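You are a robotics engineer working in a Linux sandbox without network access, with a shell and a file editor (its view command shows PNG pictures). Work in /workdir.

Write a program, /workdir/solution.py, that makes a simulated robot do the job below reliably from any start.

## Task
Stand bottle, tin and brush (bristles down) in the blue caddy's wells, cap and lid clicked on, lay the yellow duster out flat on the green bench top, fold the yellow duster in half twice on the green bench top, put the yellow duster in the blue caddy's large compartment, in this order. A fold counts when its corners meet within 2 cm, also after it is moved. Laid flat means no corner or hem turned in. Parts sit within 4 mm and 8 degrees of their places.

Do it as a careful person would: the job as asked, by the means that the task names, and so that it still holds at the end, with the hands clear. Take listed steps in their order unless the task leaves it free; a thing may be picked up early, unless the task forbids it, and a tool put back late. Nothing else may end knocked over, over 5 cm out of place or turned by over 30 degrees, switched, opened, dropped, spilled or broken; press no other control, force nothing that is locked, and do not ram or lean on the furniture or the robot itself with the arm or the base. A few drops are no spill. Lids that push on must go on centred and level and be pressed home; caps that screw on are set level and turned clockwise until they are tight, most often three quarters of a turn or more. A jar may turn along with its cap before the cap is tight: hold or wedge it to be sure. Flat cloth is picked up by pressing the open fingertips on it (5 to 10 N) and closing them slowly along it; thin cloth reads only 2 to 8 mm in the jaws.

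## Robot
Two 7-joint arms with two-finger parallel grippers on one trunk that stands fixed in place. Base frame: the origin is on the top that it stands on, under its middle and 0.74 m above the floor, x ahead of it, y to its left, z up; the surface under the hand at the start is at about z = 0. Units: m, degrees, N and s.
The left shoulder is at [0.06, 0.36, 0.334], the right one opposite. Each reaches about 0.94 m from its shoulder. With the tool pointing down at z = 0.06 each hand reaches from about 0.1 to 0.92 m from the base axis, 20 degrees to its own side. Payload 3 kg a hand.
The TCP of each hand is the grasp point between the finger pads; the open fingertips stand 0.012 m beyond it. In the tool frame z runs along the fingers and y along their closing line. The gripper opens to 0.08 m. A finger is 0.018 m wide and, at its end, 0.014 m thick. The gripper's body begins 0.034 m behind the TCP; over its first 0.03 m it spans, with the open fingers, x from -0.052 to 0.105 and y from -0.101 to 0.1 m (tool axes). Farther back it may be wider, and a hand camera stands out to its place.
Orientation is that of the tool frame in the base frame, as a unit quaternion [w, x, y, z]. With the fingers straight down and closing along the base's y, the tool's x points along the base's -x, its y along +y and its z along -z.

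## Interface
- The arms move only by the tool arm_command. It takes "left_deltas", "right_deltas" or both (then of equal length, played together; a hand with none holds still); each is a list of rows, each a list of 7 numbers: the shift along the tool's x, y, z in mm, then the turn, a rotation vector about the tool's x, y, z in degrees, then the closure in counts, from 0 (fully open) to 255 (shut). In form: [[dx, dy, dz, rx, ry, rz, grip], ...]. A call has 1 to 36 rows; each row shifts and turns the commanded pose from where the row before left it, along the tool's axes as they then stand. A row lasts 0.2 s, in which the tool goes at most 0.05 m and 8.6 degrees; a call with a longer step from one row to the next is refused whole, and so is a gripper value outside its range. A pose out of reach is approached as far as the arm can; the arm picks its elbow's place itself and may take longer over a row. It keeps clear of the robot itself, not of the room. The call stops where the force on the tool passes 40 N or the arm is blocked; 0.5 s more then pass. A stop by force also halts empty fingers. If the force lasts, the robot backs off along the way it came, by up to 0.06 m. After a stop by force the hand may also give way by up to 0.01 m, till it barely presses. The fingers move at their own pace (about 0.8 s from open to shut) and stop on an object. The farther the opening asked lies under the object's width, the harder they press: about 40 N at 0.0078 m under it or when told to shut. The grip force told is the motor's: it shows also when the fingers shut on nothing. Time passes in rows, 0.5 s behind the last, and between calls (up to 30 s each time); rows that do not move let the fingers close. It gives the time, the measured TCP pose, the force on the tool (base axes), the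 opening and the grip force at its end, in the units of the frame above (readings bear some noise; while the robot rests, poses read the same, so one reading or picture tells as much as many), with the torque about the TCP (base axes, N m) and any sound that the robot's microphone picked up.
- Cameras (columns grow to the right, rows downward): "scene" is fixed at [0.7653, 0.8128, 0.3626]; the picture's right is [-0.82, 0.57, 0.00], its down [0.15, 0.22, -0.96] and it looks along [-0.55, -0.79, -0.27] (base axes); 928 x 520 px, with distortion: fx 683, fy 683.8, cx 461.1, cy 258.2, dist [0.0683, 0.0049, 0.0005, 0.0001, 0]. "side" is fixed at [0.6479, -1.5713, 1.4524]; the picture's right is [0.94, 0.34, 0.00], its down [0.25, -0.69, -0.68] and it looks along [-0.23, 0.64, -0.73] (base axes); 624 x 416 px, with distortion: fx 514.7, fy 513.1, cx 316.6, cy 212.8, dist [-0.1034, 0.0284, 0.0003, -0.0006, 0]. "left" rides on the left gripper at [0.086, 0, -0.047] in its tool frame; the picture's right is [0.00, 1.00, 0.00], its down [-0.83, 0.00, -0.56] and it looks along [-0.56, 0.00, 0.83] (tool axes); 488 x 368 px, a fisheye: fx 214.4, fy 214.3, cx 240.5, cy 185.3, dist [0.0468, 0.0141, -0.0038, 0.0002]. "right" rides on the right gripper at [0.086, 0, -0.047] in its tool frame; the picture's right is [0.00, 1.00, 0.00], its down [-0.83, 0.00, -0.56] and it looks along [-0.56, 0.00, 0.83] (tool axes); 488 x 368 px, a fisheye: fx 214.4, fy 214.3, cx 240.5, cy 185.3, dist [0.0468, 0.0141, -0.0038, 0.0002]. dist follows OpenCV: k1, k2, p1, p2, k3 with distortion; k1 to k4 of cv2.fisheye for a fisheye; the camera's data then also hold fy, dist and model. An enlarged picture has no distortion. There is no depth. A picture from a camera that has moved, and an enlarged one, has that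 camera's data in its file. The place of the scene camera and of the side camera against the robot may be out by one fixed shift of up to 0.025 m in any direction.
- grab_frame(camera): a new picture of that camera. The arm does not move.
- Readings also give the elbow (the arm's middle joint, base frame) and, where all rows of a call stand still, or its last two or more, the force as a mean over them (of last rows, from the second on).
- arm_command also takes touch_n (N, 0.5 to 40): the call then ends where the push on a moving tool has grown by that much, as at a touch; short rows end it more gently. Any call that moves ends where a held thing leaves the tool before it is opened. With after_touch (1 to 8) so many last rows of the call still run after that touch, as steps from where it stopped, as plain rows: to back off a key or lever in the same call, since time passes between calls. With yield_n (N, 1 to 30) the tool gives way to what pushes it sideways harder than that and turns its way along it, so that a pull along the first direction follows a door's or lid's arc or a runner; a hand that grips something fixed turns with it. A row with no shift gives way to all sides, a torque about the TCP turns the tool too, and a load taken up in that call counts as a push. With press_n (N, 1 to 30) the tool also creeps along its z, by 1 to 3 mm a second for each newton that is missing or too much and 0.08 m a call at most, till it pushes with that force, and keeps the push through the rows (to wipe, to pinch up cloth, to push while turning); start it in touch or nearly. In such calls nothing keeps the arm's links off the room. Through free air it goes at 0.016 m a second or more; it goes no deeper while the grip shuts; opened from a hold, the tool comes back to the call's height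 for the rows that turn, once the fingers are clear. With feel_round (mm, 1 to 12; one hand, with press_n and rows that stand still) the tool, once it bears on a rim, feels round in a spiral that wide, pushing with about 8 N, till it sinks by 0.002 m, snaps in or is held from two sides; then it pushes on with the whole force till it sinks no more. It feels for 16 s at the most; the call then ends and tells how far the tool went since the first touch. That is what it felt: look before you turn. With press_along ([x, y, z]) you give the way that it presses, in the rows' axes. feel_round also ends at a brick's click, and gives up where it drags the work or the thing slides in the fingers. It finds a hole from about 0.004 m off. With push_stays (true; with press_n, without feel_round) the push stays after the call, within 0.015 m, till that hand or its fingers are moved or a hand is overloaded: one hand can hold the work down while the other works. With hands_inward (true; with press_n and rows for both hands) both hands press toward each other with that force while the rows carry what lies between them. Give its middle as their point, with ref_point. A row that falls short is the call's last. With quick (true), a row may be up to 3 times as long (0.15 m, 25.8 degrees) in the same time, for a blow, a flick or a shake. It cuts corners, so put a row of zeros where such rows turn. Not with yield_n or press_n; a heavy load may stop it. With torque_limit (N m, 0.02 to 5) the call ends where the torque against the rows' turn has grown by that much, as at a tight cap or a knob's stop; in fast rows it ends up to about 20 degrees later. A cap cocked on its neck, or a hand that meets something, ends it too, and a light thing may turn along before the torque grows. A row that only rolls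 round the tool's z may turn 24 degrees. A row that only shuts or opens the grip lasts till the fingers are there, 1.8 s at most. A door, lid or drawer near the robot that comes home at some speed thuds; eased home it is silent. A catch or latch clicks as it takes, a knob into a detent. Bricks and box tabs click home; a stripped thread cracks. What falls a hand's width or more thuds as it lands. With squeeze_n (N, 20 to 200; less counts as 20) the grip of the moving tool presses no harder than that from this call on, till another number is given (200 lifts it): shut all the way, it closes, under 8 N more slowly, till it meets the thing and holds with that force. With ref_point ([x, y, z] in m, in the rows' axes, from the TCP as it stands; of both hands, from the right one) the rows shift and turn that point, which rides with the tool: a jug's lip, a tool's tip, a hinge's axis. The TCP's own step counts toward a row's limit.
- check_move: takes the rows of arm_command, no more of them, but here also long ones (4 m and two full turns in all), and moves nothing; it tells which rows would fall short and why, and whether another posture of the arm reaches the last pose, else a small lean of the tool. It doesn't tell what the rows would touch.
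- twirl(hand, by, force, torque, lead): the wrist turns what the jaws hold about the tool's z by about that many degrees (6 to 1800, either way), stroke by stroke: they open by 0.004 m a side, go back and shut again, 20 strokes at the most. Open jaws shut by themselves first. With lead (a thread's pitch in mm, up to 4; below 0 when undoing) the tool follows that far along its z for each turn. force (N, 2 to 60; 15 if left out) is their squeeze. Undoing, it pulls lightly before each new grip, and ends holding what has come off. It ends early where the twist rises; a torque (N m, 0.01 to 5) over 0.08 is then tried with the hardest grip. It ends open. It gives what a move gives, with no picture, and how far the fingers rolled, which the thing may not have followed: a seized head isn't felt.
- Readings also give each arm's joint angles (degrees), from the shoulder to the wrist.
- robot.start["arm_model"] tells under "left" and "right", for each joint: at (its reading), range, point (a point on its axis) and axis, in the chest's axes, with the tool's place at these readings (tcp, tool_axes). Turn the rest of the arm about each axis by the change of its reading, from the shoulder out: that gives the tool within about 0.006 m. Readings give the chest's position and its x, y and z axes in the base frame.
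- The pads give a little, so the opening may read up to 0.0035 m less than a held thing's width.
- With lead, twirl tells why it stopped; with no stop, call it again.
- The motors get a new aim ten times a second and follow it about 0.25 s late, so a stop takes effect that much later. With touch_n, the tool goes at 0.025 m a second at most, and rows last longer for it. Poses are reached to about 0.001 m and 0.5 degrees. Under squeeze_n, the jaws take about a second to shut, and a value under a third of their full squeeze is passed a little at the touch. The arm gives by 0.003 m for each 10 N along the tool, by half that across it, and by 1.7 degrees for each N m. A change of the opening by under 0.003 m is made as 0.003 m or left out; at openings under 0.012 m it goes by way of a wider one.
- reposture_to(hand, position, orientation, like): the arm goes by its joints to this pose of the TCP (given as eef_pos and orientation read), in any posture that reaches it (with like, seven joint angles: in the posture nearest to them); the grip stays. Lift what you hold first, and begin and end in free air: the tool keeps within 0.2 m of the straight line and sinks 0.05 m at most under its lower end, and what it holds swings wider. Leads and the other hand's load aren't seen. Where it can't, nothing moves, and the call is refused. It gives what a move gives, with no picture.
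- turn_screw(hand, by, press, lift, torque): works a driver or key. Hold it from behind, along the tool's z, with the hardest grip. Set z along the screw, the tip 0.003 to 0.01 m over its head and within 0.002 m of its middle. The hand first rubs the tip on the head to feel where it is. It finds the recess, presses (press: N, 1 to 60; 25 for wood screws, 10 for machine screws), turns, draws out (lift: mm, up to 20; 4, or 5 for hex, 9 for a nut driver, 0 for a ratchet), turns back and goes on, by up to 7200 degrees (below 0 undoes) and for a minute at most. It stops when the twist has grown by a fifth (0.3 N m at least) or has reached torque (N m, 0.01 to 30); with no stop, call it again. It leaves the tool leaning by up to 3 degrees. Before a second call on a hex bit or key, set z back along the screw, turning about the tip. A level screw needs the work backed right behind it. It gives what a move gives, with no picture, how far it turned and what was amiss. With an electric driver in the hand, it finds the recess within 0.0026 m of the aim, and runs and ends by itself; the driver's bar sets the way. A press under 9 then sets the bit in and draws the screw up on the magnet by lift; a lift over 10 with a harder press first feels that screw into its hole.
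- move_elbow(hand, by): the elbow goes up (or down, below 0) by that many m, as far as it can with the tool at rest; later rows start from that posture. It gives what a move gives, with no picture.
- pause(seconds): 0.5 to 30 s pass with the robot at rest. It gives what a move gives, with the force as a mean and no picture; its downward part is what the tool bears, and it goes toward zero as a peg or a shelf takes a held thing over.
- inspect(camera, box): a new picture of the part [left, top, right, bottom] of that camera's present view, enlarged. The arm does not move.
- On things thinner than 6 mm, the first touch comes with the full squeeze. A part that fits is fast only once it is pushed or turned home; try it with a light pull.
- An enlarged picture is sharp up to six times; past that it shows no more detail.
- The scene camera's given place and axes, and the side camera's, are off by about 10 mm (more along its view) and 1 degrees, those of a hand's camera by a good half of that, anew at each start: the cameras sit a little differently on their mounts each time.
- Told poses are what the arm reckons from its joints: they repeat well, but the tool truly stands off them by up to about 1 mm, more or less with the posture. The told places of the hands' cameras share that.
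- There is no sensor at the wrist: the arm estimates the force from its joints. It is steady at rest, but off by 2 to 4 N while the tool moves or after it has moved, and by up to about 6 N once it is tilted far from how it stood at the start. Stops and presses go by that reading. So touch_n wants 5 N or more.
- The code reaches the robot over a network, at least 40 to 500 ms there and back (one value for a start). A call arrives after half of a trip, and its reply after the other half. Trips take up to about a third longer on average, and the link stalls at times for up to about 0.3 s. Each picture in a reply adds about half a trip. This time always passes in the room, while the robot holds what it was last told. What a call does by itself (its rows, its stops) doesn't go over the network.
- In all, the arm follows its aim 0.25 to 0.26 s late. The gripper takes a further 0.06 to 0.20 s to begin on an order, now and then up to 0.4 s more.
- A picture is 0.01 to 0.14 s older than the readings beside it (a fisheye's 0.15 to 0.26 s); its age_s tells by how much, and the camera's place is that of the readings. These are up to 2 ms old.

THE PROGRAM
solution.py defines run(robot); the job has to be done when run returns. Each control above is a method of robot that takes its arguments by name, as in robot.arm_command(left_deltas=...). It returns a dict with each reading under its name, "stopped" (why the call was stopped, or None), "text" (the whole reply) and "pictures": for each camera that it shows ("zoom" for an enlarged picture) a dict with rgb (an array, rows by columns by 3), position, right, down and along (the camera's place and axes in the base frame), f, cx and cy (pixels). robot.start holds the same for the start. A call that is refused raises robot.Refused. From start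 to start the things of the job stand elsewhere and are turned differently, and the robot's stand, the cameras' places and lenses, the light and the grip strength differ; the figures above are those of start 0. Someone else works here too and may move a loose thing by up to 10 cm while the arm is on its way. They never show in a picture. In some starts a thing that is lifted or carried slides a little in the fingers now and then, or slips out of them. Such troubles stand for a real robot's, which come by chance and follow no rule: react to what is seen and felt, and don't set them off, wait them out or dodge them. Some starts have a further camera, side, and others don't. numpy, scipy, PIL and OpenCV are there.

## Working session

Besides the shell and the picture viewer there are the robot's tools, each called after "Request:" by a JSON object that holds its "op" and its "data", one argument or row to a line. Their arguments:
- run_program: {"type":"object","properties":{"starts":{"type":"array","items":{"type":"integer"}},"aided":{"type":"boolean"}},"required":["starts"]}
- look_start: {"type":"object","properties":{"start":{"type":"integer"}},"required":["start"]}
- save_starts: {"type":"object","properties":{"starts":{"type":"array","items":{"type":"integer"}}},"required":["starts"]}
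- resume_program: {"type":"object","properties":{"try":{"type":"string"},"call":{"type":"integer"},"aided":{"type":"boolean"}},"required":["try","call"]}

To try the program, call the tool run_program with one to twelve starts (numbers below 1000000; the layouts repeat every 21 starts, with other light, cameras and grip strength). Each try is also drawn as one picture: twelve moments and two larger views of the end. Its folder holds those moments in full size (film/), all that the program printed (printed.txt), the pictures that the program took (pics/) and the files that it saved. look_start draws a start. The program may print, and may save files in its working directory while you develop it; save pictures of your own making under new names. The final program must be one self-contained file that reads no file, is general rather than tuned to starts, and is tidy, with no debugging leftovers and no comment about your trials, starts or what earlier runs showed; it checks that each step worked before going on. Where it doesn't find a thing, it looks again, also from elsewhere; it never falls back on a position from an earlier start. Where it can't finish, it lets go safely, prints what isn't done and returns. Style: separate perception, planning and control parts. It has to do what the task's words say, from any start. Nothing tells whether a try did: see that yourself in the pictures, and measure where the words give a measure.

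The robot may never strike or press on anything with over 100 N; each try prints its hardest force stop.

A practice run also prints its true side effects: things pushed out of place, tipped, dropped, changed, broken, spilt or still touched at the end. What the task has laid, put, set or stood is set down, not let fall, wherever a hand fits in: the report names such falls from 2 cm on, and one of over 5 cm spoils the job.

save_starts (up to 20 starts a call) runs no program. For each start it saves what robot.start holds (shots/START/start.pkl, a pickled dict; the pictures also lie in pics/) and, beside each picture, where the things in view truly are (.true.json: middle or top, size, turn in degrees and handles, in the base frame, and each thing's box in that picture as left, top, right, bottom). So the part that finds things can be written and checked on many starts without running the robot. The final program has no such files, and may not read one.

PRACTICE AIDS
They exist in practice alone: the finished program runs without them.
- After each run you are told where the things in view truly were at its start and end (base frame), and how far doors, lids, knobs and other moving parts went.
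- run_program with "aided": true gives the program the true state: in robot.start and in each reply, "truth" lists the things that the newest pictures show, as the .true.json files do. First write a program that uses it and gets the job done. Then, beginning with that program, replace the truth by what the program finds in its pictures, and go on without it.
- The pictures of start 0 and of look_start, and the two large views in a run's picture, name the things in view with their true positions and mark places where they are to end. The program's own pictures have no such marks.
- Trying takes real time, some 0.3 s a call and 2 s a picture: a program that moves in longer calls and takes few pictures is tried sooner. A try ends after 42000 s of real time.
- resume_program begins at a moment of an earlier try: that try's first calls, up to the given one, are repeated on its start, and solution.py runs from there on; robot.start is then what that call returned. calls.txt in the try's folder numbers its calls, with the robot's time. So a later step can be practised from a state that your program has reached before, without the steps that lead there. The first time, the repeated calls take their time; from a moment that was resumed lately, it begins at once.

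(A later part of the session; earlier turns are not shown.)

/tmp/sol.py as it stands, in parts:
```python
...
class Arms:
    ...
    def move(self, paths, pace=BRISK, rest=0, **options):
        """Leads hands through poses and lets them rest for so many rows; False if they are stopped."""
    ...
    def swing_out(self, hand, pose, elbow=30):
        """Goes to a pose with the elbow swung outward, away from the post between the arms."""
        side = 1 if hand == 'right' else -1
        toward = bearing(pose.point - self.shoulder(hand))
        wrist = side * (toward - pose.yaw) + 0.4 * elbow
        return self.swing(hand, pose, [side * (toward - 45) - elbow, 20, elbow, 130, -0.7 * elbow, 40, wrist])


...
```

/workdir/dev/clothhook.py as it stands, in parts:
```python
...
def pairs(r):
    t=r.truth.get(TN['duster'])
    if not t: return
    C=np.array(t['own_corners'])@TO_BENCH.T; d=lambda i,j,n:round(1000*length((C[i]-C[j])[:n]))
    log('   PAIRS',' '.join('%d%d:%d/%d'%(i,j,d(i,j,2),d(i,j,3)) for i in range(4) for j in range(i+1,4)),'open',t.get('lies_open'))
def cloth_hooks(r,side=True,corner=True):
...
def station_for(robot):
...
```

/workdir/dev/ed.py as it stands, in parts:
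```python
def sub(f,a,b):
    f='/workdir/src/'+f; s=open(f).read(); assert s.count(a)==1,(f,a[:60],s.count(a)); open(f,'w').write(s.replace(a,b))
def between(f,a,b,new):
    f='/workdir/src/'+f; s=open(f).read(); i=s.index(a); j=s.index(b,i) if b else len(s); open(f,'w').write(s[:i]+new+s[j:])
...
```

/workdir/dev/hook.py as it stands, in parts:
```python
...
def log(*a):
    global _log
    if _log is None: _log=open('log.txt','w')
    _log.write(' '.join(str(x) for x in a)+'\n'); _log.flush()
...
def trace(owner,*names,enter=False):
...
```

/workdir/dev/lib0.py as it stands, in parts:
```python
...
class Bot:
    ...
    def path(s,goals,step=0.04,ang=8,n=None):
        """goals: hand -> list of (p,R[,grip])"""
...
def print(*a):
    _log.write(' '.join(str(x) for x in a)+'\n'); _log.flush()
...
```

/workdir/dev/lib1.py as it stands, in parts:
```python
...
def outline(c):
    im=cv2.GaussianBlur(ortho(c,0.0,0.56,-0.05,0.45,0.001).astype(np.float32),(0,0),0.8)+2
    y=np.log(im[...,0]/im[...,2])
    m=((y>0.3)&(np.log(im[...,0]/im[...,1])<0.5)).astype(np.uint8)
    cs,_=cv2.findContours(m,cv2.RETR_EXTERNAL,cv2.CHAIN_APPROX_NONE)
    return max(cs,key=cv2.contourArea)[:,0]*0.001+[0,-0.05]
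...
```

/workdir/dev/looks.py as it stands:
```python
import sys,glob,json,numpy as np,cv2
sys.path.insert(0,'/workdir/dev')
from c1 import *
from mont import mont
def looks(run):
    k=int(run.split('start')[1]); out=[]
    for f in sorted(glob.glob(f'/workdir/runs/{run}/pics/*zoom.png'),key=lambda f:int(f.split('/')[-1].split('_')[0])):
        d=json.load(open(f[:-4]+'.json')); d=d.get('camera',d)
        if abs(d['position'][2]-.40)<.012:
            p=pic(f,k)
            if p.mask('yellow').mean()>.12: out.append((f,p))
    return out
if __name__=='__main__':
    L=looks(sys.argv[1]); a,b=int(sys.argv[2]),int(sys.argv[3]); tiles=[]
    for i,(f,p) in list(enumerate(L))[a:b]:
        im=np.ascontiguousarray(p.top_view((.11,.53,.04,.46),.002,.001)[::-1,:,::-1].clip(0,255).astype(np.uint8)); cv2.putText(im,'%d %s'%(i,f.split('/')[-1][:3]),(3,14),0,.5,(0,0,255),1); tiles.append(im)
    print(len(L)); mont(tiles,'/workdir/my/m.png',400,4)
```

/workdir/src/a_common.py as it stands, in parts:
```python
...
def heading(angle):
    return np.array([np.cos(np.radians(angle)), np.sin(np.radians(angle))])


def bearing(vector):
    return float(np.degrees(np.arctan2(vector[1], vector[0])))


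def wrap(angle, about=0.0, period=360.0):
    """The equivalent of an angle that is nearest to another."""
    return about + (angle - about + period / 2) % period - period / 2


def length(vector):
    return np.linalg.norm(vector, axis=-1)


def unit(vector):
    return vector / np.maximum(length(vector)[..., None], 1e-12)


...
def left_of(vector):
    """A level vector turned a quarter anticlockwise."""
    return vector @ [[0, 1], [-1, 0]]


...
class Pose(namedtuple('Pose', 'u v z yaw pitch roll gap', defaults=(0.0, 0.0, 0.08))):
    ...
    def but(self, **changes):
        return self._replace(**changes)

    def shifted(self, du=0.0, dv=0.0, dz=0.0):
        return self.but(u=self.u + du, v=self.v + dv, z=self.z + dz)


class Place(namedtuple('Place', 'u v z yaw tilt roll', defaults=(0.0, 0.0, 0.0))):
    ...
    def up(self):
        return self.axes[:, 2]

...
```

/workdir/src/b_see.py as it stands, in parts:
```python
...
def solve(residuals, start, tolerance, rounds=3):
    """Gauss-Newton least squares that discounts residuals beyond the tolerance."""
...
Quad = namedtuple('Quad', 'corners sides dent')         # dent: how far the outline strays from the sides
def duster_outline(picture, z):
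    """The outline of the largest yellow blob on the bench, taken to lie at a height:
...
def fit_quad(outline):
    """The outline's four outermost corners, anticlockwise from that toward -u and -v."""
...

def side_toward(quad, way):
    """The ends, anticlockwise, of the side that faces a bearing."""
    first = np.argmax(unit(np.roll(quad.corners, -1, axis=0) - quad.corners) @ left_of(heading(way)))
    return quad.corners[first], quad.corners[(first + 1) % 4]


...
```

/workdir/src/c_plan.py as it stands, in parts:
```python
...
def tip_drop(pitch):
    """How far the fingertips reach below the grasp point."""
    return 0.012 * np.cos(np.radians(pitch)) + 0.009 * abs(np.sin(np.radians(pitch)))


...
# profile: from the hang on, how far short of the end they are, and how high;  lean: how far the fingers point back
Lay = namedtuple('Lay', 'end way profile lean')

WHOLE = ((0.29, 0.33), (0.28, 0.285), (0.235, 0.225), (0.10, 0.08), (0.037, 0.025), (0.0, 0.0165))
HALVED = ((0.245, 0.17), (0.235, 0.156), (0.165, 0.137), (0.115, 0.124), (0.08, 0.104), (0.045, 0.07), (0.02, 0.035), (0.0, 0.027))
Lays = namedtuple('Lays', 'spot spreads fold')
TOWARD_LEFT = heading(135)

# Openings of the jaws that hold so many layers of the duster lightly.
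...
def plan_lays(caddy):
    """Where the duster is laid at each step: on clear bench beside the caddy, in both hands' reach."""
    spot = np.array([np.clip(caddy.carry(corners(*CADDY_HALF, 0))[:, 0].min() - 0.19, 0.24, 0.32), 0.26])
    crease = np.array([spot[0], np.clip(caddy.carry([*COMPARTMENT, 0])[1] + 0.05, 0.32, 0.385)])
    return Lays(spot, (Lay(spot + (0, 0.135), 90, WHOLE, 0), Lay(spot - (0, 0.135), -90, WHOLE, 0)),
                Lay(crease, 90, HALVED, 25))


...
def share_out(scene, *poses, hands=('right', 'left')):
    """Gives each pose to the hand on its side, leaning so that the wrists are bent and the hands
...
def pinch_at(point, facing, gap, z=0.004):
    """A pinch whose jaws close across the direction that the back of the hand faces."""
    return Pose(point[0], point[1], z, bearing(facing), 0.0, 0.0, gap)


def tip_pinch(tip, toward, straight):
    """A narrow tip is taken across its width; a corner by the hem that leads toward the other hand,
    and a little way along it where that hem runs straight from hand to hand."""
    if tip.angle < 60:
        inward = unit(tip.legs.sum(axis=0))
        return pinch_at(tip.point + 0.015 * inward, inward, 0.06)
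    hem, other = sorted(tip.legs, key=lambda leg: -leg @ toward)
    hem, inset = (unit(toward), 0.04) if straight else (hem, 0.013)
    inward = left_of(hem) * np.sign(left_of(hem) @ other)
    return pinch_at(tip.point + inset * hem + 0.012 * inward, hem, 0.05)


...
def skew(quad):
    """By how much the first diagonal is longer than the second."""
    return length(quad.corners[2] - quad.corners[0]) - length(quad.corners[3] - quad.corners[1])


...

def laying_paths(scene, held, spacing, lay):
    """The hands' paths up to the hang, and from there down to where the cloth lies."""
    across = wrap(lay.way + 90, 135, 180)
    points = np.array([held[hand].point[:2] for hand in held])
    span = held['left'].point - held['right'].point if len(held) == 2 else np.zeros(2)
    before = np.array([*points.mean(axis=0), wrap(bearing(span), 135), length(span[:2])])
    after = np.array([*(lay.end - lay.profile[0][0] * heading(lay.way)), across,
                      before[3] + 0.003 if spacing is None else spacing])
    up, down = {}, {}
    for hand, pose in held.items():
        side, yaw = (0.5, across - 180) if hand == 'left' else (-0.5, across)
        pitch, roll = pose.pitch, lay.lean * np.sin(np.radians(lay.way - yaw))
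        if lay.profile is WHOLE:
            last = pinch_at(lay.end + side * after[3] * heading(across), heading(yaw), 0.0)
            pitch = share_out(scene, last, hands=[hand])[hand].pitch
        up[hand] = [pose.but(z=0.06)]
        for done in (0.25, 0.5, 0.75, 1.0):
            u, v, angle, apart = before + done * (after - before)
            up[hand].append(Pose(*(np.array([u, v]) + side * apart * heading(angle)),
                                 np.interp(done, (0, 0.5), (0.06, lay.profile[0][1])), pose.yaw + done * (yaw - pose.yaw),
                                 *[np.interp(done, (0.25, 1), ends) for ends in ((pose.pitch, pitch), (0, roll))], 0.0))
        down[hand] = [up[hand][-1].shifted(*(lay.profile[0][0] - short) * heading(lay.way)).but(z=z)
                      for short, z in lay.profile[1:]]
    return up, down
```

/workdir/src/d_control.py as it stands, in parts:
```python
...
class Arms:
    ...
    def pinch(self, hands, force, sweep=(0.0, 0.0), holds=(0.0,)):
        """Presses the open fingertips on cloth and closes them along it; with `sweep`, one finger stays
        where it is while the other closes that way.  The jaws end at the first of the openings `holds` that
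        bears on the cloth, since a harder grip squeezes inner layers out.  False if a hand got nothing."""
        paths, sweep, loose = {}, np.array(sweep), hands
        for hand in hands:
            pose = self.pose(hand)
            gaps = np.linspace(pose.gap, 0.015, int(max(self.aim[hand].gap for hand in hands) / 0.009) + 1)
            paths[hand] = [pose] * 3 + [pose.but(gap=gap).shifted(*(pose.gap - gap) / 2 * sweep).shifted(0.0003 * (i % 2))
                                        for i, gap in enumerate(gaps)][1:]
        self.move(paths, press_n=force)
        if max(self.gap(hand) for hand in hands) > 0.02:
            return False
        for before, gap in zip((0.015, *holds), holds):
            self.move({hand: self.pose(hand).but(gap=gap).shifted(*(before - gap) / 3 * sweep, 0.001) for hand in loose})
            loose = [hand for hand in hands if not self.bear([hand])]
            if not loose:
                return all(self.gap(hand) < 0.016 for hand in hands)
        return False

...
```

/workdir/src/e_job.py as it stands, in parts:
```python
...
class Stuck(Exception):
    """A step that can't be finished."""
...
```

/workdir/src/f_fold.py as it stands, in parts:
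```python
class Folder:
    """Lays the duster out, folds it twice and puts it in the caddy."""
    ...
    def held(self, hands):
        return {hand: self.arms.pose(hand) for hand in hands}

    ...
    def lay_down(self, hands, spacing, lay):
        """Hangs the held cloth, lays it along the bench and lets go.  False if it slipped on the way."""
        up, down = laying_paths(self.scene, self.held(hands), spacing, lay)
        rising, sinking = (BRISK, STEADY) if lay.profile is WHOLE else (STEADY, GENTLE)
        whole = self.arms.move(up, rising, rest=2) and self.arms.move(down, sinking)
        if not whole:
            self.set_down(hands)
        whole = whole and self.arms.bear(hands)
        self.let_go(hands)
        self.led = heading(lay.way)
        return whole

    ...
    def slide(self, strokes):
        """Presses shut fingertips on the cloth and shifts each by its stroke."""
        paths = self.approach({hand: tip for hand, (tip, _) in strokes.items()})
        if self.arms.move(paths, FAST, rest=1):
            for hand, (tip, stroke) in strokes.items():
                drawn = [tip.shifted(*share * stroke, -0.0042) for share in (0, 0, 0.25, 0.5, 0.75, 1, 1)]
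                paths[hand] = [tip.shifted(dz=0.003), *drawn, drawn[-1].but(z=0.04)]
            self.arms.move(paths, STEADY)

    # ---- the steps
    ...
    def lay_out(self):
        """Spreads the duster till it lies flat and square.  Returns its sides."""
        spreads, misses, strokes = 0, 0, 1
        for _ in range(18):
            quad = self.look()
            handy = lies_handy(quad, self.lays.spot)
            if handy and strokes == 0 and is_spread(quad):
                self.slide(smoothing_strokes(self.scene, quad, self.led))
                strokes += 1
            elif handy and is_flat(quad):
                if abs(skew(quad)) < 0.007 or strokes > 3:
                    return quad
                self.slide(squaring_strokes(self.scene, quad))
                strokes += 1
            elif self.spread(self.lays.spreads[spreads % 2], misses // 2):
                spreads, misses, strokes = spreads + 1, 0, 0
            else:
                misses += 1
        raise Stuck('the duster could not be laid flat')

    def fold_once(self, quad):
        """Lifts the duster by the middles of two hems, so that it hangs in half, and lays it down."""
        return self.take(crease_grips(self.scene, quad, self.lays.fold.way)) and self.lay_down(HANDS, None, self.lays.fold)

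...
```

```bash
cd /workdir && cat dev/ed.py dev/build.sh
cat > /tmp/e1.py <<'E'
import sys; sys.path.insert(0,'/workdir/dev')
from ed import *
sub(B,'''def side_toward(quad, way):''','''def trued(quad, outline):
    """The four sides as their straight middles run, whatever the corners do."""
    normals, offsets = [], []
    for start, end in zip(quad.corners, np.roll(quad.corners, -1, axis=0)):
        along, aside = ((outline - (start + end) / 2) @ way for way in (unit(end - start), left_of(unit(end - start))))
        points = outline[(np.abs(along) < 0.33 * length(end - start)) & (np.abs(aside) <= quad.dent + 0.002)]
        normals.append(np.linalg.svd(points - points.mean(axis=0), full_matrices=False)[2][1])
        offsets.append(normals[-1] @ points.mean(axis=0))
    ends = np.array([np.linalg.solve([normals[i - 1], normals[i]], [offsets[i - 1], offsets[i]]) for i in range(4)])
    return Quad(ends, length(np.roll(ends, -1, axis=0) - ends), quad.dent)


def side_toward(quad, way):''')
between(D,'''        paths, sweep, loose = {}, np.array(sweep), hands''','''        for before, gap in zip''','''        sweep, loose = np.array(sweep), hands
        for _ in range(3):
            poses = {hand: self.pose(hand).but(gap=self.gap(hand)) for hand in hands}
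            count = int(max(pose.gap for pose in poses.values()) / 0.006) + 1
            if self.move({hand: [pose] * 2 + [pose.but(gap=gap).shifted(*(pose.gap - gap) / 2 * sweep).shifted(0.0003 * (i % 2))
                                              for i, gap in enumerate(np.linspace(pose.gap, min(pose.gap, 0.015), count))]
                          for hand, pose in poses.items()}, press_n=force) or max(map(self.gap, hands)) < 0.02:
                break
        else:
            return False
''')
sub(F,'''                drawn = [tip.shifted(*share * stroke, -0.0042) for share in (0, 0, 0.25, 0.5, 0.75, 1, 1)]
                paths[hand] = [tip.shifted(dz=0.003), *drawn, drawn[-1].but(z=0.04)]
''','''                drawn = [tip.shifted(*share * stroke, -0.0042) for share in (0, 0, 0.25, 0.5, 0.75, 1, 1)]
                landing = [tip.shifted(dz=dz) for dz in (0.006, 0.002, 0.0, -0.0015, -0.003)]
                paths[hand] = [*landing, *drawn, drawn[-1].but(z=0.04)]
''')
sub(F,'''                if abs(skew(quad)) < 0.007 or strokes > 3:
''','''                quad = trued(quad, self.outline)
                if abs(skew(quad)) < 0.0045 or strokes > 3:
''')
sub(C,'''        if lay.profile is WHOLE:
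            last = pinch_at(lay.end + side * after[3] * heading(across), heading(yaw), 0.0)
            pitch = share_out(scene, last, hands=[hand])[hand].pitch
        up[hand] = [pose.but(z=0.06)]
''','''        up[hand] = [pose.but(z=0.06 if lay.profile is WHOLE else 0.13)]
''')
sub(C,'''        pitch, roll = pose.pitch, lay.lean * np.sin(np.radians(lay.way - yaw))
''','''        pitch, roll = lay.pitches[hand], lay.lean * np.sin(np.radians(lay.way - yaw))
''')
sub(C,"np.interp(done, (0, 0.5), (0.06, lay.profile[0][1]))","np.interp(done, (0, 0.5), (up[hand][0].z, lay.profile[0][1]))")
sub(C,"def laying_paths(scene, held, spacing, lay):","def laying_paths(held, spacing, lay):")
sub(F,"laying_paths(self.scene, self.held(hands)","laying_paths(self.held(hands)")
sub(C,"Lay = namedtuple('Lay', 'end way profile lean')","# pitches: each hand's, which keep the forearms apart\nLay = namedtuple('Lay', 'end way profile lean pitches')")
sub(C,'''    return Lays(spot, (Lay(spot + (0, 0.135), 90, WHOLE, 0), Lay(spot - (0, 0.135), -90, WHOLE, 0)),
                Lay(crease, 90, HALVED, 25))''','''    spreads = [Lay(spot + 0.135 * heading(way), way, WHOLE, 0, {'left': 5, 'right': -12}) for way in (90, -90)]
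    return Lays(spot, spreads, Lay(crease, 90, HALVED, 25, {'left': 0, 'right': 0}))''')
sub(C,"hem, inset = (unit(toward), 0.04) if straight else (hem, 0.013)","hem, inset = (unit(toward), 0.04) if straight else (hem, INSET)")
sub(C,"TOWARD_LEFT = heading(135)","TOWARD_LEFT = heading(135)\nINSET = 0.013")
E
python /tmp/e1.py && cat > dev/x50.py <<'E'
# fold-1 experiments; variant by start number
def variant(k):
    G=globals(); G['INSET']=(.006,.013,.020)[k%3]; kind=('Ia','Ib','A0')[(k//3+k)%3]
    log('VARIANT',G['INSET'],kind)
    def cg(scene,quad,way):
        way=90 if kind=='A0' else 0; p=10 if kind=='Ib' else 0
        a,b=(np.mean(side_toward(quad,way+side),axis=0)-0.003*heading(way) for side in(-90,90)); al=unit(b-a)
        mk=lambda q,f,m:pinch_at(q,f,.04).but(z=.004+tip_drop(p),pitch=p,yaw=wrap(bearing(f),m))
        return {'right':mk(a+.021*al,al,135),'left':mk(b-.021*al,-al,-45)}
    G['crease_grips']=cg
def run(robot):
    try:
        r,st=station_for(robot); variant(r.k); cloth_hooks(r,False); trace(globals(),'trued')
        f=Folder(st); f.arms.swing_out('left',f.ASIDE,10)
        look=Folder.look; n=[0]
        def lim(s,*a,**k):
            n[0]+=1
            if n[0]>7: raise Stuck('too many looks')
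            return look(s,*a,**k)
        Folder.look=lim
        f.fold_once(f.lay_out()); f.look(.004); pairs(r)
    except Stuck as e: log("STUCK",e); print(e)
    except Exception: log(traceback.format_exc()); print('crash')
E
bash dev/build.sh dev/hook.py dev/clothhook.py dev/x50.py; cd dev; python - <<'E'
from looks import *
for run,i in (('093_start25',2),('093_start26',3),('093_start27',2),('093_start27',3),('093_start28',2)):
    o=duster_outline(looks(run)[i][1],.002); q=fit_quad(o); t=trued(q,o); print(run,(1000*t.corners).round().tolist(),(1000*t.sides).round(),round(1000*skew(t)),round(1000*skew(q)))
E
```

```text
def sub(f,a,b):
    f='/workdir/src/'+f; s=open(f).read(); assert s.count(a)==1,(f,a[:60],s.count(a)); open(f,'w').write(s.replace(a,b))
def between(f,a,b,new):
    f='/workdir/src/'+f; s=open(f).read(); i=s.index(a); j=s.index(b,i) if b else len(s); open(f,'w').write(s[:i]+new+s[j:])
A,B,C,D,E,F,G='a_common.py','b_see.py','c_plan.py','d_control.py','e_job.py','f_fold.py','g_run.py'
#!/bin/bash
# usage: build.sh [extra files]  -> solution.py
cd /workdir; cat src/*.py "$@" > solution.py; python3 -m py_compile solution.py && wc -l solution.py
1983 solution.py
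093_start25 [[170.0, 89.0], [466.0, 107.0], [450.0, 399.0], [164.0, 385.0]] [297. 292. 286. 295.] 8 6
093_start26 [[167.0, 94.0], [462.0, 101.0], [453.0, 393.0], [160.0, 388.0]] [295. 292. 293. 294.] -3 2
093_start27 [[162.0, 86.0], [456.0, 93.0], [451.0, 386.0], [163.0, 380.0]] [294. 293. 288. 294.] 5 9
093_start27 [[162.0, 88.0], [458.0, 92.0], [451.0, 385.0], [161.0, 383.0]] [296. 293. 290. 295.] 0 3
093_start28 [[146.0, 97.0], [440.0, 85.0], [457.0, 380.0], [167.0, 388.0]] [295. 295. 290. 292.] 12 16
```

```bash
cd /workdir && for k in 25 26 27 28; do grep -E "^   C |QUAD" runs/093_start$k/log.txt | sed -n 5,8p | cut -c1-120; done
```

```text
   C  [[453, 392, 1], [462, 107, 1], [168, 93, 1], [164, 385, 1]] open 0.98 top 0.012
   QUAD [[0.17, 0.093], [0.46, 0.107], [0.45, 0.391], [0.163, 0.381]] sides [290. 284. 287. 288.] dent 7 skew 6
   C  [[471, 206, 6], [457, 191, 1], [161, 206, 2], [177, 202, 5]] open 0.5 top 0.018
   QUAD [[0.161, 0.205], [0.455, 0.192], [0.467, 0.335], [0.174, 0.34]] sides [294. 144. 293. 135.] dent 15 skew 15
   C  [[455, 393, 2], [459, 101, 1], [166, 93, 1], [164, 383, 1]] open 0.98 top 0.01
   QUAD [[0.166, 0.094], [0.456, 0.104], [0.452, 0.392], [0.162, 0.381]] sides [290. 288. 290. 287.] dent 5 skew 9
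   C  [[457, 392, 1], [462, 100, 1], [165, 93, 1], [162, 388, 1]] open 1.0 top 0.009
   QUAD [[0.166, 0.095], [0.458, 0.102], [0.454, 0.391], [0.162, 0.387]] sides [293. 289. 292. 291.] dent 5 skew 2
   C  [[455, 381, 1], [452, 91, 1], [158, 89, 1], [174, 382, 13]] open 0.97 top 0.013
   QUAD [[0.16, 0.09], [0.451, 0.093], [0.453, 0.381], [0.168, 0.381]] sides [290. 288. 284. 291.] dent 6 skew 9
   C  [[455, 380, 1], [453, 90, 1], [158, 90, 1], [170, 383, 12]] open 0.98 top 0.012
   QUAD [[0.16, 0.09], [0.453, 0.092], [0.453, 0.38], [0.164, 0.382]] sides [293. 288. 289. 293.] dent 6 skew 3
   C  [[460, 378, 1], [438, 84, 1], [145, 100, 3], [172, 387, 6]] open 0.98 top 0.015
   QUAD [[0.145, 0.1], [0.435, 0.085], [0.455, 0.376], [0.173, 0.386]] sides [290. 292. 283. 287.] dent 5 skew 16
   C  [[460, 378, 1], [438, 84, 1], [145, 100, 3], [173, 387, 4]] open 0.98 top 0.013
   QUAD [[0.145, 0.101], [0.436, 0.086], [0.455, 0.377], [0.172, 0.387]] sides [291. 291. 283. 287.] dent 5 skew 15
```

```bash
cd /workdir && cat > /tmp/e1.py <<'E'
import sys; sys.path.insert(0,'/workdir/dev')
from ed import *
between(B,'def trued(','def side_toward','')
sub(F,'''                quad = trued(quad, self.outline)
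                if abs(skew(quad)) < 0.0045 or strokes > 3:
''','''                if abs(skew(quad)) < 0.008 or strokes > 2:
''')
E
python /tmp/e1.py; sed -i "s/; trace(globals(),'trued')//" dev/x50.py; bash dev/build.sh dev/hook.py dev/clothhook.py dev/x50.py
cat > dev/fs.sh <<'E'
#!/bin/bash
# short fold summary
cd /workdir; for r in "$@"; do for d in runs/${r}*; do echo "== ${d#runs/} $(grep VARIANT $d/log.txt) grip $(grep -o 'gf [0-9]*' $d/log.txt | cut -c4- | sort -n | tail -1) $(grep -o ' w[0-9]* ' $d/log.txt | tail -1)"; grep -E "^   C |REL|PAIRS|STOP|REFUSED|STUCK|Traceback|Error|^>> (spread|slide|fold|stow)|^<< (fold|stow|take|lift).*False|out of reach" $d/log.txt | grep -v "changed by as much" | sed -e 's/\(>> [a-z_]*\).*/\1/; s/STOP stopped in//; s/the force on the tool passed its limit at//; s/out of reach, approached as far as the a* *://; s/, /,/g; s/the commanded pose.*//; s/(the readings.*//' | cut -c1-110 | tail -n +2 | awk '/^>>/{printf "%s", $2; next}{print}'; done; done
E
```

```text
1970 solution.py
```

Request:
{"op": "run_program", "data": {
  "starts": [29,30,31,32,33,34,35,36,37,38],
  "aided": true
}}

```text
start 29: the program ran to its end; ended at 128 s after 66 calls; force stops 0; side effects: none; picture: runs/094_start29/film.png
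truly, at the start (base frame, m): spray bottle middle [0.05, 0.149, 0.051], turned 134.0 degrees; polish tin middle [0.136, 0.182, 0.025], turned 134.0 degrees; grille brush middle [0.241, 0.283, 0.025], turned 134.0 degrees; teal cap middle [0.106, 0.105, 0.02], turned 134.0 degrees; red lid middle [0.194, 0.238, 0.014], turned 134.0 degrees; yellow duster middle [0.354, -0.015, 0.019], its own corners [[0.332, -0.123, 0.001], [0.287, -0.022, 0.001], [0.302, -0.011, 0.013], [0.46, -0.025, 0.001]], 25% lying open; green bench top top [0.248, -0.177, 0.0], turned 135.0 degrees; blue caddy's large compartment top [0.636, -0.24, 0.004], turned 135.0 degrees; blue caddy middle [0.608, -0.269, 0.013], turned 135.0 degrees
truly, at the end (base frame, m): spray bottle middle [0.05, 0.149, 0.051], turned 134.0 degrees; polish tin middle [0.136, 0.182, 0.025], turned 134.0 degrees; grille brush middle [0.241, 0.283, 0.025], turned 134.0 degrees; teal cap middle [0.106, 0.105, 0.02], turned 134.0 degrees; red lid middle [0.194, 0.238, 0.014], turned 134.0 degrees; yellow duster middle [0.416, -0.04, 0.003], its own corners [[0.473, -0.19, 0.001], [0.47, -0.193, 0.001], [0.261, 0.014, 0.005], [0.265, 0.016, 0.004]], 52% lying open; green bench top top [0.248, -0.177, 0.0], turned 135.0 degrees; blue caddy's large compartment top [0.636, -0.24, 0.004], turned 135.0 degrees; care kit board middle [0.157, 0.203, 0.004], turned 134.0 degrees

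start 30: the program ran to its end; ended at 129 s after 61 calls; force stops 2, the hardest at 40 N; side effects: none; picture: runs/094_start30/film.png
truly, at the start (base frame, m): spray bottle middle [0.017, 0.141, 0.051], turned 139.0 degrees; polish tin middle [0.1, 0.182, 0.025], turned 139.0 degrees; grille brush middle [0.196, 0.292, 0.025], turned 139.0 degrees; teal cap middle [0.077, 0.102, 0.02], turned 139.0 degrees; red lid middle [0.153, 0.242, 0.014], turned 139.0 degrees; yellow duster middle [0.354, -0.015, 0.019], its own corners [[0.332, -0.123, 0.001], [0.287, -0.022, 0.001], [0.302, -0.011, 0.013], [0.46, -0.025, 0.001]], 25% lying open; green bench top top [0.248, -0.177, 0.0], turned 135.0 degrees; blue caddy's large compartment top [0.636, -0.24, 0.004], turned 135.0 degrees; blue caddy middle [0.608, -0.269, 0.013], turned 135.0 degrees
truly, at the end (base frame, m): spray bottle middle [0.017, 0.141, 0.051], turned 139.0 degrees; polish tin middle [0.1, 0.182, 0.025], turned 139.0 degrees; grille brush middle [0.196, 0.292, 0.025], turned 139.0 degrees; teal cap middle [0.077, 0.102, 0.02], turned 139.0 degrees; red lid middle [0.153, 0.242, 0.014], turned 139.0 degrees; yellow duster middle [0.413, -0.039, 0.004], its own corners [[0.26, 0.015, 0.004], [0.479, -0.183, 0.001], [0.467, -0.196, 0.001], [0.26, 0.011, 0.005]], 50% lying open; green bench top top [0.248, -0.177, 0.0], turned 135.0 degrees; blue caddy's large compartment top [0.636, -0.24, 0.004], turned 135.0 degrees; care kit board middle [0.12, 0.205, 0.004], turned 139.0 degrees

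start 31: the program ran to its end; ended at 101 s after 54 calls; force stops 0; side effects: none; picture: runs/094_start31/film.png
truly, at the start (base frame, m): spray bottle middle [0.02, 0.147, 0.051], turned 135.0 degrees; polish tin middle [0.105, 0.183, 0.025], turned 135.0 degrees; grille brush middle [0.208, 0.286, 0.025], turned 135.0 degrees; teal cap middle [0.078, 0.104, 0.02], turned 135.0 degrees; red lid middle [0.161, 0.239, 0.014], turned 135.0 degrees; yellow duster middle [0.354, -0.015, 0.019], its own corners [[0.332, -0.123, 0.001], [0.287, -0.022, 0.001], [0.302, -0.011, 0.013], [0.46, -0.025, 0.001]], 25% lying open; green bench top top [0.248, -0.177, 0.0], turned 135.0 degrees; blue caddy's large compartment top [0.636, -0.24, 0.004], turned 135.0 degrees; blue caddy middle [0.608, -0.269, 0.013], turned 135.0 degrees
truly, at the end (base frame, m): spray bottle middle [0.02, 0.147, 0.051], turned 135.0 degrees; polish tin middle [0.105, 0.183, 0.025], turned 135.0 degrees; grille brush middle [0.208, 0.286, 0.025], turned 135.0 degrees; teal cap middle [0.078, 0.104, 0.02], turned 135.0 degrees; red lid middle [0.161, 0.239, 0.014], turned 135.0 degrees; yellow duster middle [0.413, -0.041, 0.003], its own corners [[0.47, -0.194, 0.001], [0.466, -0.194, 0.005], [0.257, 0.015, 0.006], [0.26, 0.014, 0.004]], 50% lying open; green bench top top [0.248, -0.177, 0.0], turned 135.0 degrees; blue caddy's large compartment top [0.636, -0.24, 0.004], turned 135.0 degrees; care kit board middle [0.126, 0.204, 0.004], turned 135.0 degrees

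start 32: the program ran to its end; ended at 107 s after 55 calls; force stops 0; side effects: none; picture: runs/094_start32/film.png
truly, at the start (base frame, m): spray bottle middle [0.005, 0.155, 0.051], turned 130.0 degrees; polish tin middle [0.092, 0.183, 0.025], turned 130.0 degrees; grille brush middle [0.204, 0.278, 0.025], turned 130.0 degrees; teal cap middle [0.058, 0.108, 0.02], turned 130.0 degrees; red lid middle [0.153, 0.235, 0.014], turned 130.0 degrees; yellow duster middle [0.354, -0.015, 0.019], its own corners [[0.332, -0.123, 0.001], [0.287, -0.022, 0.001], [0.302, -0.011, 0.013], [0.46, -0.025, 0.001]], 25% lying open; green bench top top [0.247, -0.177, 0.0], turned 135.0 degrees; blue caddy's large compartment top [0.636, -0.24, 0.004], turned 135.0 degrees; blue caddy middle [0.608, -0.269, 0.013], turned 135.0 degrees
truly, at the end (base frame, m): spray bottle middle [0.005, 0.155, 0.051], turned 130.0 degrees; polish tin middle [0.092, 0.183, 0.025], turned 130.0 degrees; grille brush middle [0.204, 0.278, 0.025], turned 130.0 degrees; teal cap middle [0.058, 0.108, 0.02], turned 130.0 degrees; red lid middle [0.153, 0.235, 0.014], turned 130.0 degrees; yellow duster middle [0.411, -0.039, 0.003], its own corners [[0.258, 0.017, 0.001], [0.467, -0.189, 0.001], [0.468, -0.196, 0.002], [0.26, 0.01, 0.002]], 50% lying open; green bench top top [0.247, -0.177, 0.0], turned 135.0 degrees; blue caddy's large compartment top [0.636, -0.24, 0.004], turned 135.0 degrees; care kit board middle [0.115, 0.203, 0.004], turned 130.0 degrees

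start 33: the program ran to its end; ended at 108 s after 53 calls; force stops 1, the hardest at 40 N; side effects: none; picture: runs/094_start33/film.png
truly, at the start (base frame, m): spray bottle middle [0.048, 0.15, 0.051], turned 135.0 degrees; polish tin middle [0.132, 0.185, 0.025], turned 135.0 degrees; grille brush middle [0.235, 0.289, 0.025], turned 135.0 degrees; teal cap middle [0.105, 0.107, 0.02], turned 135.0 degrees; red lid middle [0.189, 0.242, 0.014], turned 135.0 degrees; yellow duster middle [0.354, -0.015, 0.019], its own corners [[0.332, -0.123, 0.001], [0.287, -0.022, 0.001], [0.302, -0.011, 0.013], [0.46, -0.025, 0.001]], 25% lying open; green bench top top [0.248, -0.177, 0.0], turned 135.0 degrees; blue caddy's large compartment top [0.636, -0.24, 0.004], turned 135.0 degrees; blue caddy middle [0.608, -0.269, 0.013], turned 135.0 degrees
truly, at the end (base frame, m): spray bottle middle [0.048, 0.15, 0.051], turned 135.0 degrees; polish tin middle [0.132, 0.185, 0.025], turned 135.0 degrees; grille brush middle [0.235, 0.289, 0.025], turned 135.0 degrees; teal cap middle [0.105, 0.107, 0.02], turned 135.0 degrees; red lid middle [0.189, 0.242, 0.014], turned 135.0 degrees; yellow duster middle [0.376, -0.054, 0.002], its own corners [[0.581, -0.051, 0.001], [0.381, -0.258, 0.001], [0.168, -0.06, 0.001], [0.372, 0.153, 0.001]], 97% lying open; green bench top top [0.248, -0.177, 0.0], turned 135.0 degrees; blue caddy's large compartment top [0.636, -0.24, 0.004], turned 135.0 degrees; care kit board middle [0.153, 0.207, 0.004], turned 135.0 degrees

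start 34: the program ran to its end; ended at 92 s after 52 calls; force stops 1, the hardest at 40 N; side effects: none; picture: runs/094_start34/film.png
truly, at the start (base frame, m): spray bottle middle [0.029, 0.163, 0.051], turned 135.0 degrees; polish tin middle [0.113, 0.199, 0.025], turned 135.0 degrees; grille brush middle [0.216, 0.303, 0.025], turned 135.0 degrees; teal cap middle [0.086, 0.121, 0.02], turned 135.0 degrees; red lid middle [0.169, 0.256, 0.014], turned 135.0 degrees; yellow duster middle [0.354, -0.015, 0.019], its own corners [[0.332, -0.123, 0.001], [0.287, -0.022, 0.001], [0.302, -0.011, 0.013], [0.46, -0.025, 0.001]], 25% lying open; green bench top top [0.248, -0.177, 0.0], turned 135.0 degrees; blue caddy's large compartment top [0.636, -0.24, 0.004], turned 135.0 degrees; blue caddy middle [0.608, -0.269, 0.013], turned 135.0 degrees
truly, at the end (base frame, m): spray bottle middle [0.029, 0.163, 0.051], turned 135.0 degrees; polish tin middle [0.113, 0.199, 0.025], turned 135.0 degrees; grille brush middle [0.216, 0.303, 0.025], turned 135.0 degrees; teal cap middle [0.086, 0.121, 0.02], turned 135.0 degrees; red lid middle [0.169, 0.256, 0.014], turned 135.0 degrees; yellow duster middle [0.404, -0.045, 0.002], its own corners [[0.602, -0.022, 0.001], [0.419, -0.249, 0.001], [0.196, -0.057, 0.003], [0.4, 0.155, 0.001]], 95% lying open; green bench top top [0.248, -0.177, 0.0], turned 135.0 degrees; blue caddy's large compartment top [0.636, -0.24, 0.004], turned 135.0 degrees; care kit board middle [0.134, 0.221, 0.004], turned 135.0 degrees

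start 35: the program ran to its end; ended at 153 s after 73 calls; force stops 2, the hardest at 40 N; side effects: none; picture: runs/094_start35/film.png
truly, at the start (base frame, m): spray bottle middle [0.011, 0.156, 0.051], turned 132.0 degrees; polish tin middle [0.097, 0.187, 0.025], turned 132.0 degrees; grille brush middle [0.207, 0.284, 0.025], turned 132.0 degrees; teal cap middle [0.065, 0.11, 0.02], turned 132.0 degrees; red lid middle [0.157, 0.24, 0.014], turned 132.0 degrees; yellow duster middle [0.354, -0.015, 0.019], its own corners [[0.332, -0.123, 0.001], [0.287, -0.022, 0.001], [0.302, -0.011, 0.013], [0.46, -0.025, 0.001]], 25% lying open; green bench top top [0.247, -0.177, 0.0], turned 135.0 degrees; blue caddy's large compartment top [0.636, -0.24, 0.004], turned 135.0 degrees; blue caddy middle [0.608, -0.269, 0.013], turned 135.0 degrees
truly, at the end (base frame, m): spray bottle middle [0.011, 0.156, 0.051], turned 132.0 degrees; polish tin middle [0.097, 0.187, 0.025], turned 132.0 degrees; grille brush middle [0.207, 0.284, 0.025], turned 132.0 degrees; teal cap middle [0.065, 0.11, 0.02], turned 132.0 degrees; red lid middle [0.157, 0.24, 0.014], turned 132.0 degrees; yellow duster middle [0.411, -0.039, 0.003], its own corners [[0.259, 0.019, 0.001], [0.467, -0.191, 0.001], [0.464, -0.195, 0.004], [0.261, 0.013, 0.006]], 49% lying open; green bench top top [0.247, -0.177, 0.0], turned 135.0 degrees; blue caddy's large compartment top [0.636, -0.24, 0.004], turned 135.0 degrees; blue caddy middle [0.608, -0.269, 0.013], turned 135.0 degrees; care kit board middle [0.12, 0.207, 0.004], turned 132.0 degrees; panel kit board middle [0.405, -0.238, -0.186], turned 135.0 degrees
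too many looks

start 36: the program ran to its end; ended at 100 s after 50 calls; force stops 2, the hardest at 40 N; side effects: none; picture: runs/094_start36/film.png
truly, at the start (base frame, m): spray bottle middle [0.037, 0.163, 0.051], turned 131.0 degrees; polish tin middle [0.124, 0.192, 0.025], turned 131.0 degrees; grille brush middle [0.234, 0.289, 0.025], turned 131.0 degrees; teal cap middle [0.092, 0.116, 0.02], turned 131.0 degrees; red lid middle [0.184, 0.245, 0.014], turned 131.0 degrees; yellow duster middle [0.354, -0.015, 0.019], its own corners [[0.332, -0.123, 0.001], [0.287, -0.022, 0.001], [0.302, -0.011, 0.013], [0.46, -0.025, 0.001]], 25% lying open; green bench top top [0.248, -0.177, 0.0], turned 135.0 degrees; blue caddy's large compartment top [0.636, -0.24, 0.004], turned 135.0 degrees; blue caddy middle [0.608, -0.269, 0.013], turned 135.0 degrees; care kit board middle [0.147, 0.212, 0.004], turned 131.0 degrees
truly, at the end (base frame, m): spray bottle middle [0.037, 0.163, 0.051], turned 131.0 degrees; polish tin middle [0.124, 0.192, 0.025], turned 131.0 degrees; grille brush middle [0.234, 0.289, 0.025], turned 131.0 degrees; teal cap middle [0.092, 0.116, 0.02], turned 131.0 degrees; red lid middle [0.184, 0.245, 0.014], turned 131.0 degrees; yellow duster middle [0.417, -0.038, 0.003], its own corners [[0.26, 0.018, 0.001], [0.467, -0.189, 0.002], [0.491, -0.188, 0.001], [0.268, 0.005, 0.005]], 53% lying open; green bench top top [0.248, -0.177, 0.0], turned 135.0 degrees; blue caddy's large compartment top [0.636, -0.24, 0.004], turned 135.0 degrees; care kit board middle [0.147, 0.212, 0.004], turned 131.0 degrees

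start 37: the program ran to its end; ended at 97 s after 56 calls; force stops 3, the hardest at 40 N; side effects: none; picture: runs/094_start37/film.png
truly, at the start (base frame, m): spray bottle middle [0.029, 0.181, 0.051], turned 127.0 degrees; polish tin middle [0.118, 0.205, 0.025], turned 127.0 degrees; grille brush middle [0.235, 0.292, 0.025], turned 127.0 degrees; teal cap middle [0.08, 0.131, 0.02], turned 127.0 degrees; red lid middle [0.182, 0.253, 0.014], turned 127.0 degrees; yellow duster middle [0.354, -0.015, 0.019], its own corners [[0.332, -0.123, 0.001], [0.287, -0.022, 0.001], [0.302, -0.011, 0.013], [0.46, -0.025, 0.001]], 25% lying open; green bench top top [0.248, -0.177, 0.0], turned 135.0 degrees; blue caddy's large compartment top [0.636, -0.24, 0.004], turned 135.0 degrees; blue caddy middle [0.608, -0.269, 0.013], turned 135.0 degrees
truly, at the end (base frame, m): spray bottle middle [0.029, 0.181, 0.051], turned 127.0 degrees; polish tin middle [0.118, 0.205, 0.025], turned 127.0 degrees; grille brush middle [0.235, 0.292, 0.025], turned 127.0 degrees; teal cap middle [0.08, 0.131, 0.02], turned 127.0 degrees; red lid middle [0.182, 0.253, 0.014], turned 127.0 degrees; yellow duster middle [0.409, -0.037, 0.003], its own corners [[0.256, 0.016, 0.001], [0.47, -0.186, 0.001], [0.461, -0.194, 0.001], [0.256, 0.014, 0.003]], 50% lying open; green bench top top [0.248, -0.177, 0.0], turned 135.0 degrees; blue caddy's large compartment top [0.636, -0.24, 0.004], turned 135.0 degrees; care kit board middle [0.142, 0.223, 0.004], turned 127.0 degrees

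start 38: the program ran to its end; ended at 139 s after 73 calls; force stops 4, the hardest at 40 N; side effects: none; picture: runs/094_start38/film.png
truly, at the start (base frame, m): spray bottle middle [0.04, 0.148, 0.051], turned 136.0 degrees; polish tin middle [0.124, 0.184, 0.025], turned 136.0 degrees; grille brush middle [0.226, 0.289, 0.025], turned 136.0 degrees; teal cap middle [0.097, 0.105, 0.02], turned 136.0 degrees; red lid middle [0.18, 0.241, 0.014], turned 136.0 degrees; yellow duster middle [0.354, -0.015, 0.019], its own corners [[0.332, -0.123, 0.001], [0.287, -0.022, 0.001], [0.302, -0.011, 0.013], [0.46, -0.025, 0.001]], 25% lying open; green bench top top [0.248, -0.177, 0.0], turned 135.0 degrees; blue caddy's large compartment top [0.636, -0.24, 0.004], turned 135.0 degrees; blue caddy middle [0.608, -0.269, 0.013], turned 135.0 degrees
truly, at the end (base frame, m): spray bottle middle [0.04, 0.148, 0.051], turned 136.0 degrees; polish tin middle [0.124, 0.184, 0.025], turned 136.0 degrees; grille brush middle [0.226, 0.289, 0.025], turned 136.0 degrees; teal cap middle [0.097, 0.105, 0.02], turned 136.0 degrees; red lid middle [0.18, 0.241, 0.014], turned 136.0 degrees; yellow duster middle [0.413, -0.034, 0.003], its own corners [[0.471, -0.19, 0.001], [0.459, -0.182, 0.003], [0.264, 0.038, 0.003], [0.264, 0.02, 0.01]], 51% lying open; green bench top top [0.248, -0.177, 0.0], turned 135.0 degrees; blue caddy's large compartment top [0.636, -0.24, 0.004], turned 135.0 degrees; care kit board middle [0.145, 0.206, 0.004], turned 136.0 degrees
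```

```bash
cd /workdir; bash dev/fs.sh 094
```

```text
== 094_start29 VARIANT 0.02 A0 grip 30  w816 
spread      row 10 (right hand): the held thing left the tool; 
   C  [[450,426,3],[443,153,1],[148,158,1],[175,418,2]] open 0.91 top 0.02
slide   C  [[447,390,1],[442,98,1],[148,103,1],[161,390,1]] open 0.98 top 0.011
spread   C  [[470,366,1],[469,100,1],[181,98,1],[177,357,1]] open 0.86 top 0.016
slide   C  [[469,425,1],[479,136,1],[184,126,1],[179,416,1]] open 0.98 top 0.009
fold_once   C  [[469,200,1],[469,196,1],[175,194,5],[176,199,4]] open 0.52 top 0.014
   PAIRS 01:4/4 02:294/294 03:293/293 12:294/294 13:293/293 23:4/5 open 0.52
== 094_start30 VARIANT 0.006 Ib grip 32  w797 
spread      row 10 (right hand):  40 N 
   C  [[446,381,21],[467,156,1],[172,127,1],[177,409,2]] open 0.85 top 0.032
spread   C  [[450,390,1],[468,99,1],[181,92,1],[157,359,1]] open 0.93 top 0.017
slide   C  [[449,443,1],[474,149,1],[184,119,1],[158,412,1]] open 0.98 top 0.008
fold_once      row 5 (right hand):  40 N 
   C  [[173,194,4],[468,209,1],[469,192,1],[176,192,5]] open 0.5 top 0.018
   PAIRS 01:295/295 02:296/296 03:4/4 12:18/18 13:293/293 23:293/293 open 0.5
== 094_start31 VARIANT 0.013 A0 grip 22  w651 
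spread   C  [[460,424,1],[467,140,1],[173,127,1],[175,408,1]] open 0.96 top 0.015
slide   C  [[460,399,1],[465,107,1],[173,94,1],[167,386,1]] open 0.98 top 0.009
slide   C  [[460,397,1],[466,104,1],[173,95,1],[165,389,1]] open 0.99 top 0.008
fold_once   C  [[470,195,1],[467,192,5],[171,192,6],[174,194,4]] open 0.5 top 0.015
   PAIRS 01:4/6 02:298/298 03:296/296 12:296/296 13:293/293 23:3/4 open 0.5
== 094_start32 VARIANT 0.02 Ia grip 40  w701 
spread   C  [[453,417,1],[432,135,1],[141,157,1],[177,414,1]] open 0.88 top 0.025
slide   C  [[460,367,1],[431,76,1],[141,99,1],[173,389,1]] open 0.96 top 0.013
slide   C  [[463,364,1],[433,74,1],[141,99,1],[171,393,1]] open 0.98 top 0.013
fold_once   C  [[170,194,1],[464,197,1],[470,192,2],[177,191,2]] open 0.5 top 0.014
   PAIRS 01:293/293 02:299/299 03:7/7 12:7/7 13:287/287 23:293/293 open 0.5
== 094_start33 VARIANT 0.006 A0 grip 31  w631 
spread      row 9 (right hand): the held thing left the tool; 
   C  [[444,400,19],[450,145,1],[157,129,1],[177,412,1]] open 0.86 top 0.033
slide   C  [[443,382,1],[450,88,1],[158,73,1],[151,365,1]] open 0.97 top 0.011
slide   C  [[445,380,1],[453,85,1],[156,76,1],[148,371,1]] open 1.0 top 0.008
fold_once      row 6 (left hand):  40 N 
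<< take  False
<< fold_once  False
   C  [[447,375,1],[452,87,1],[161,76,1],[155,371,1]] open 0.97 top 0.01
   PAIRS 01:288/288 02:413/413 03:292/292 12:291/291 13:411/411 23:295/295 open 0.97
== 094_start34 VARIANT 0.013 Ia grip 33  w597 
spread   C  [[457,427,1],[474,148,1],[179,127,3],[174,406,2]] open 0.93 top 0.015
slide   C  [[457,401,1],[472,110,1],[180,89,3],[166,381,1]] open 0.98 top 0.009
slide   C  [[460,400,1],[474,108,1],[180,89,3],[165,384,1]] open 0.99 top 0.008
fold_once      row 8 (right hand):  40 N 
<< take  False
<< fold_once  False
   C  [[441,410,1],[472,120,1],[179,98,3],[173,392,1]] open 0.95 top 0.021
   PAIRS 01:292/292 02:408/408 03:269/269 12:294/294 13:404/404 23:294/294 open 0.95
== 094_start35 VARIANT 0.02 Ib grip 30  w936 
spread      row 9 (right hand):  40 N 
<< take  False
   C  [[322,148,1],[218,187,1],[221,206,13],[343,308,1]] open 0.25 top 0.068
spread      row 11 (right hand): the held thing left the tool; 
   C  [[452,418,1],[416,133,1],[125,168,2],[191,427,17]] open 0.92 top 0.021
slide   C  [[453,377,1],[416,85,1],[126,117,2],[177,399,19]] open 0.97 top 0.022
spread      row 1 (right hand):  40 N 
   C  [[463,390,1],[460,102,4],[176,100,9],[181,387,8]] open 0.94 top 0.015
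slide   C  [[466,425,1],[466,132,1],[171,130,2],[180,421,4]] open 0.98 top 0.012
slide   C  [[468,424,1],[467,129,1],[170,132,2],[177,424,4]] open 0.99 top 0.012
fold_onceSTUCK too many looks
== 094_start36 VARIANT 0.006 Ia grip 39  w699 
spread      row 1 (right hand):  40 N 
   C  [[448,409,1],[470,156,1],[174,130,1],[177,404,1]] open 0.89 top 0.024
slide   C  [[449,391,1],[468,103,1],[175,78,1],[158,371,1]] open 0.98 top 0.01
fold_once      row 5 (right hand):  40 N 
   C  [[171,197,1],[464,197,2],[480,214,1],[186,193,5]] open 0.53 top 0.022
   PAIRS 01:293/293 02:310/310 03:15/16 12:24/24 13:278/278 23:295/295 open 0.53
== 094_start37 VARIANT 0.013 Ib grip 25  w678 
spread   C  [[457,423,1],[467,149,1],[174,129,1],[175,407,4]] open 0.92 top 0.017
slide   C  [[454,400,2],[467,109,1],[175,88,1],[165,377,2]] open 0.98 top 0.013
slide   C  [[458,399,1],[471,105,1],[174,91,1],[161,385,1]] open 1.0 top 0.008
fold_once      row 6 (right hand):  40 N 
      row 5 (right hand):  40 N 
      row 4 (right hand):  40 N 
   C  [[170,192,1],[464,201,1],[463,189,1],[171,191,3]] open 0.5 top 0.018
   PAIRS 01:294/294 02:293/293 03:2/3 12:12/12 13:293/293 23:292/292 open 0.5
== 094_start38 VARIANT 0.02 A0 grip 30  w776 
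spread      row 9 (right hand):  40 N 
<< take  False
   C  [[322,148,1],[218,187,1],[221,206,13],[343,308,1]] open 0.25 top 0.068
spread   C  [[442,421,4],[414,131,1],[121,166,2],[158,412,1]] open 0.91 top 0.025
spread      row 9 (left hand):  40 N 
      row 1 (left hand):  40 N 
<< take  False
   C  [[455,393,1],[401,115,3],[125,159,4],[168,424,4]] open 0.92 top 0.016
slide   C  [[460,350,1],[406,65,2],[124,110,1],[172,394,1]] open 0.96 top 0.011
slide   C  [[462,349,1],[408,63,2],[123,110,1],[170,400,1]] open 0.98 top 0.011
fold_once      row 4 (left hand):  40 N 
   C  [[467,199,1],[453,196,3],[160,214,3],[173,201,10]] open 0.51 top 0.021
   PAIRS 01:14/15 02:308/308 03:295/295 12:294/294 13:281/281 23:18/19 open 0.51
```

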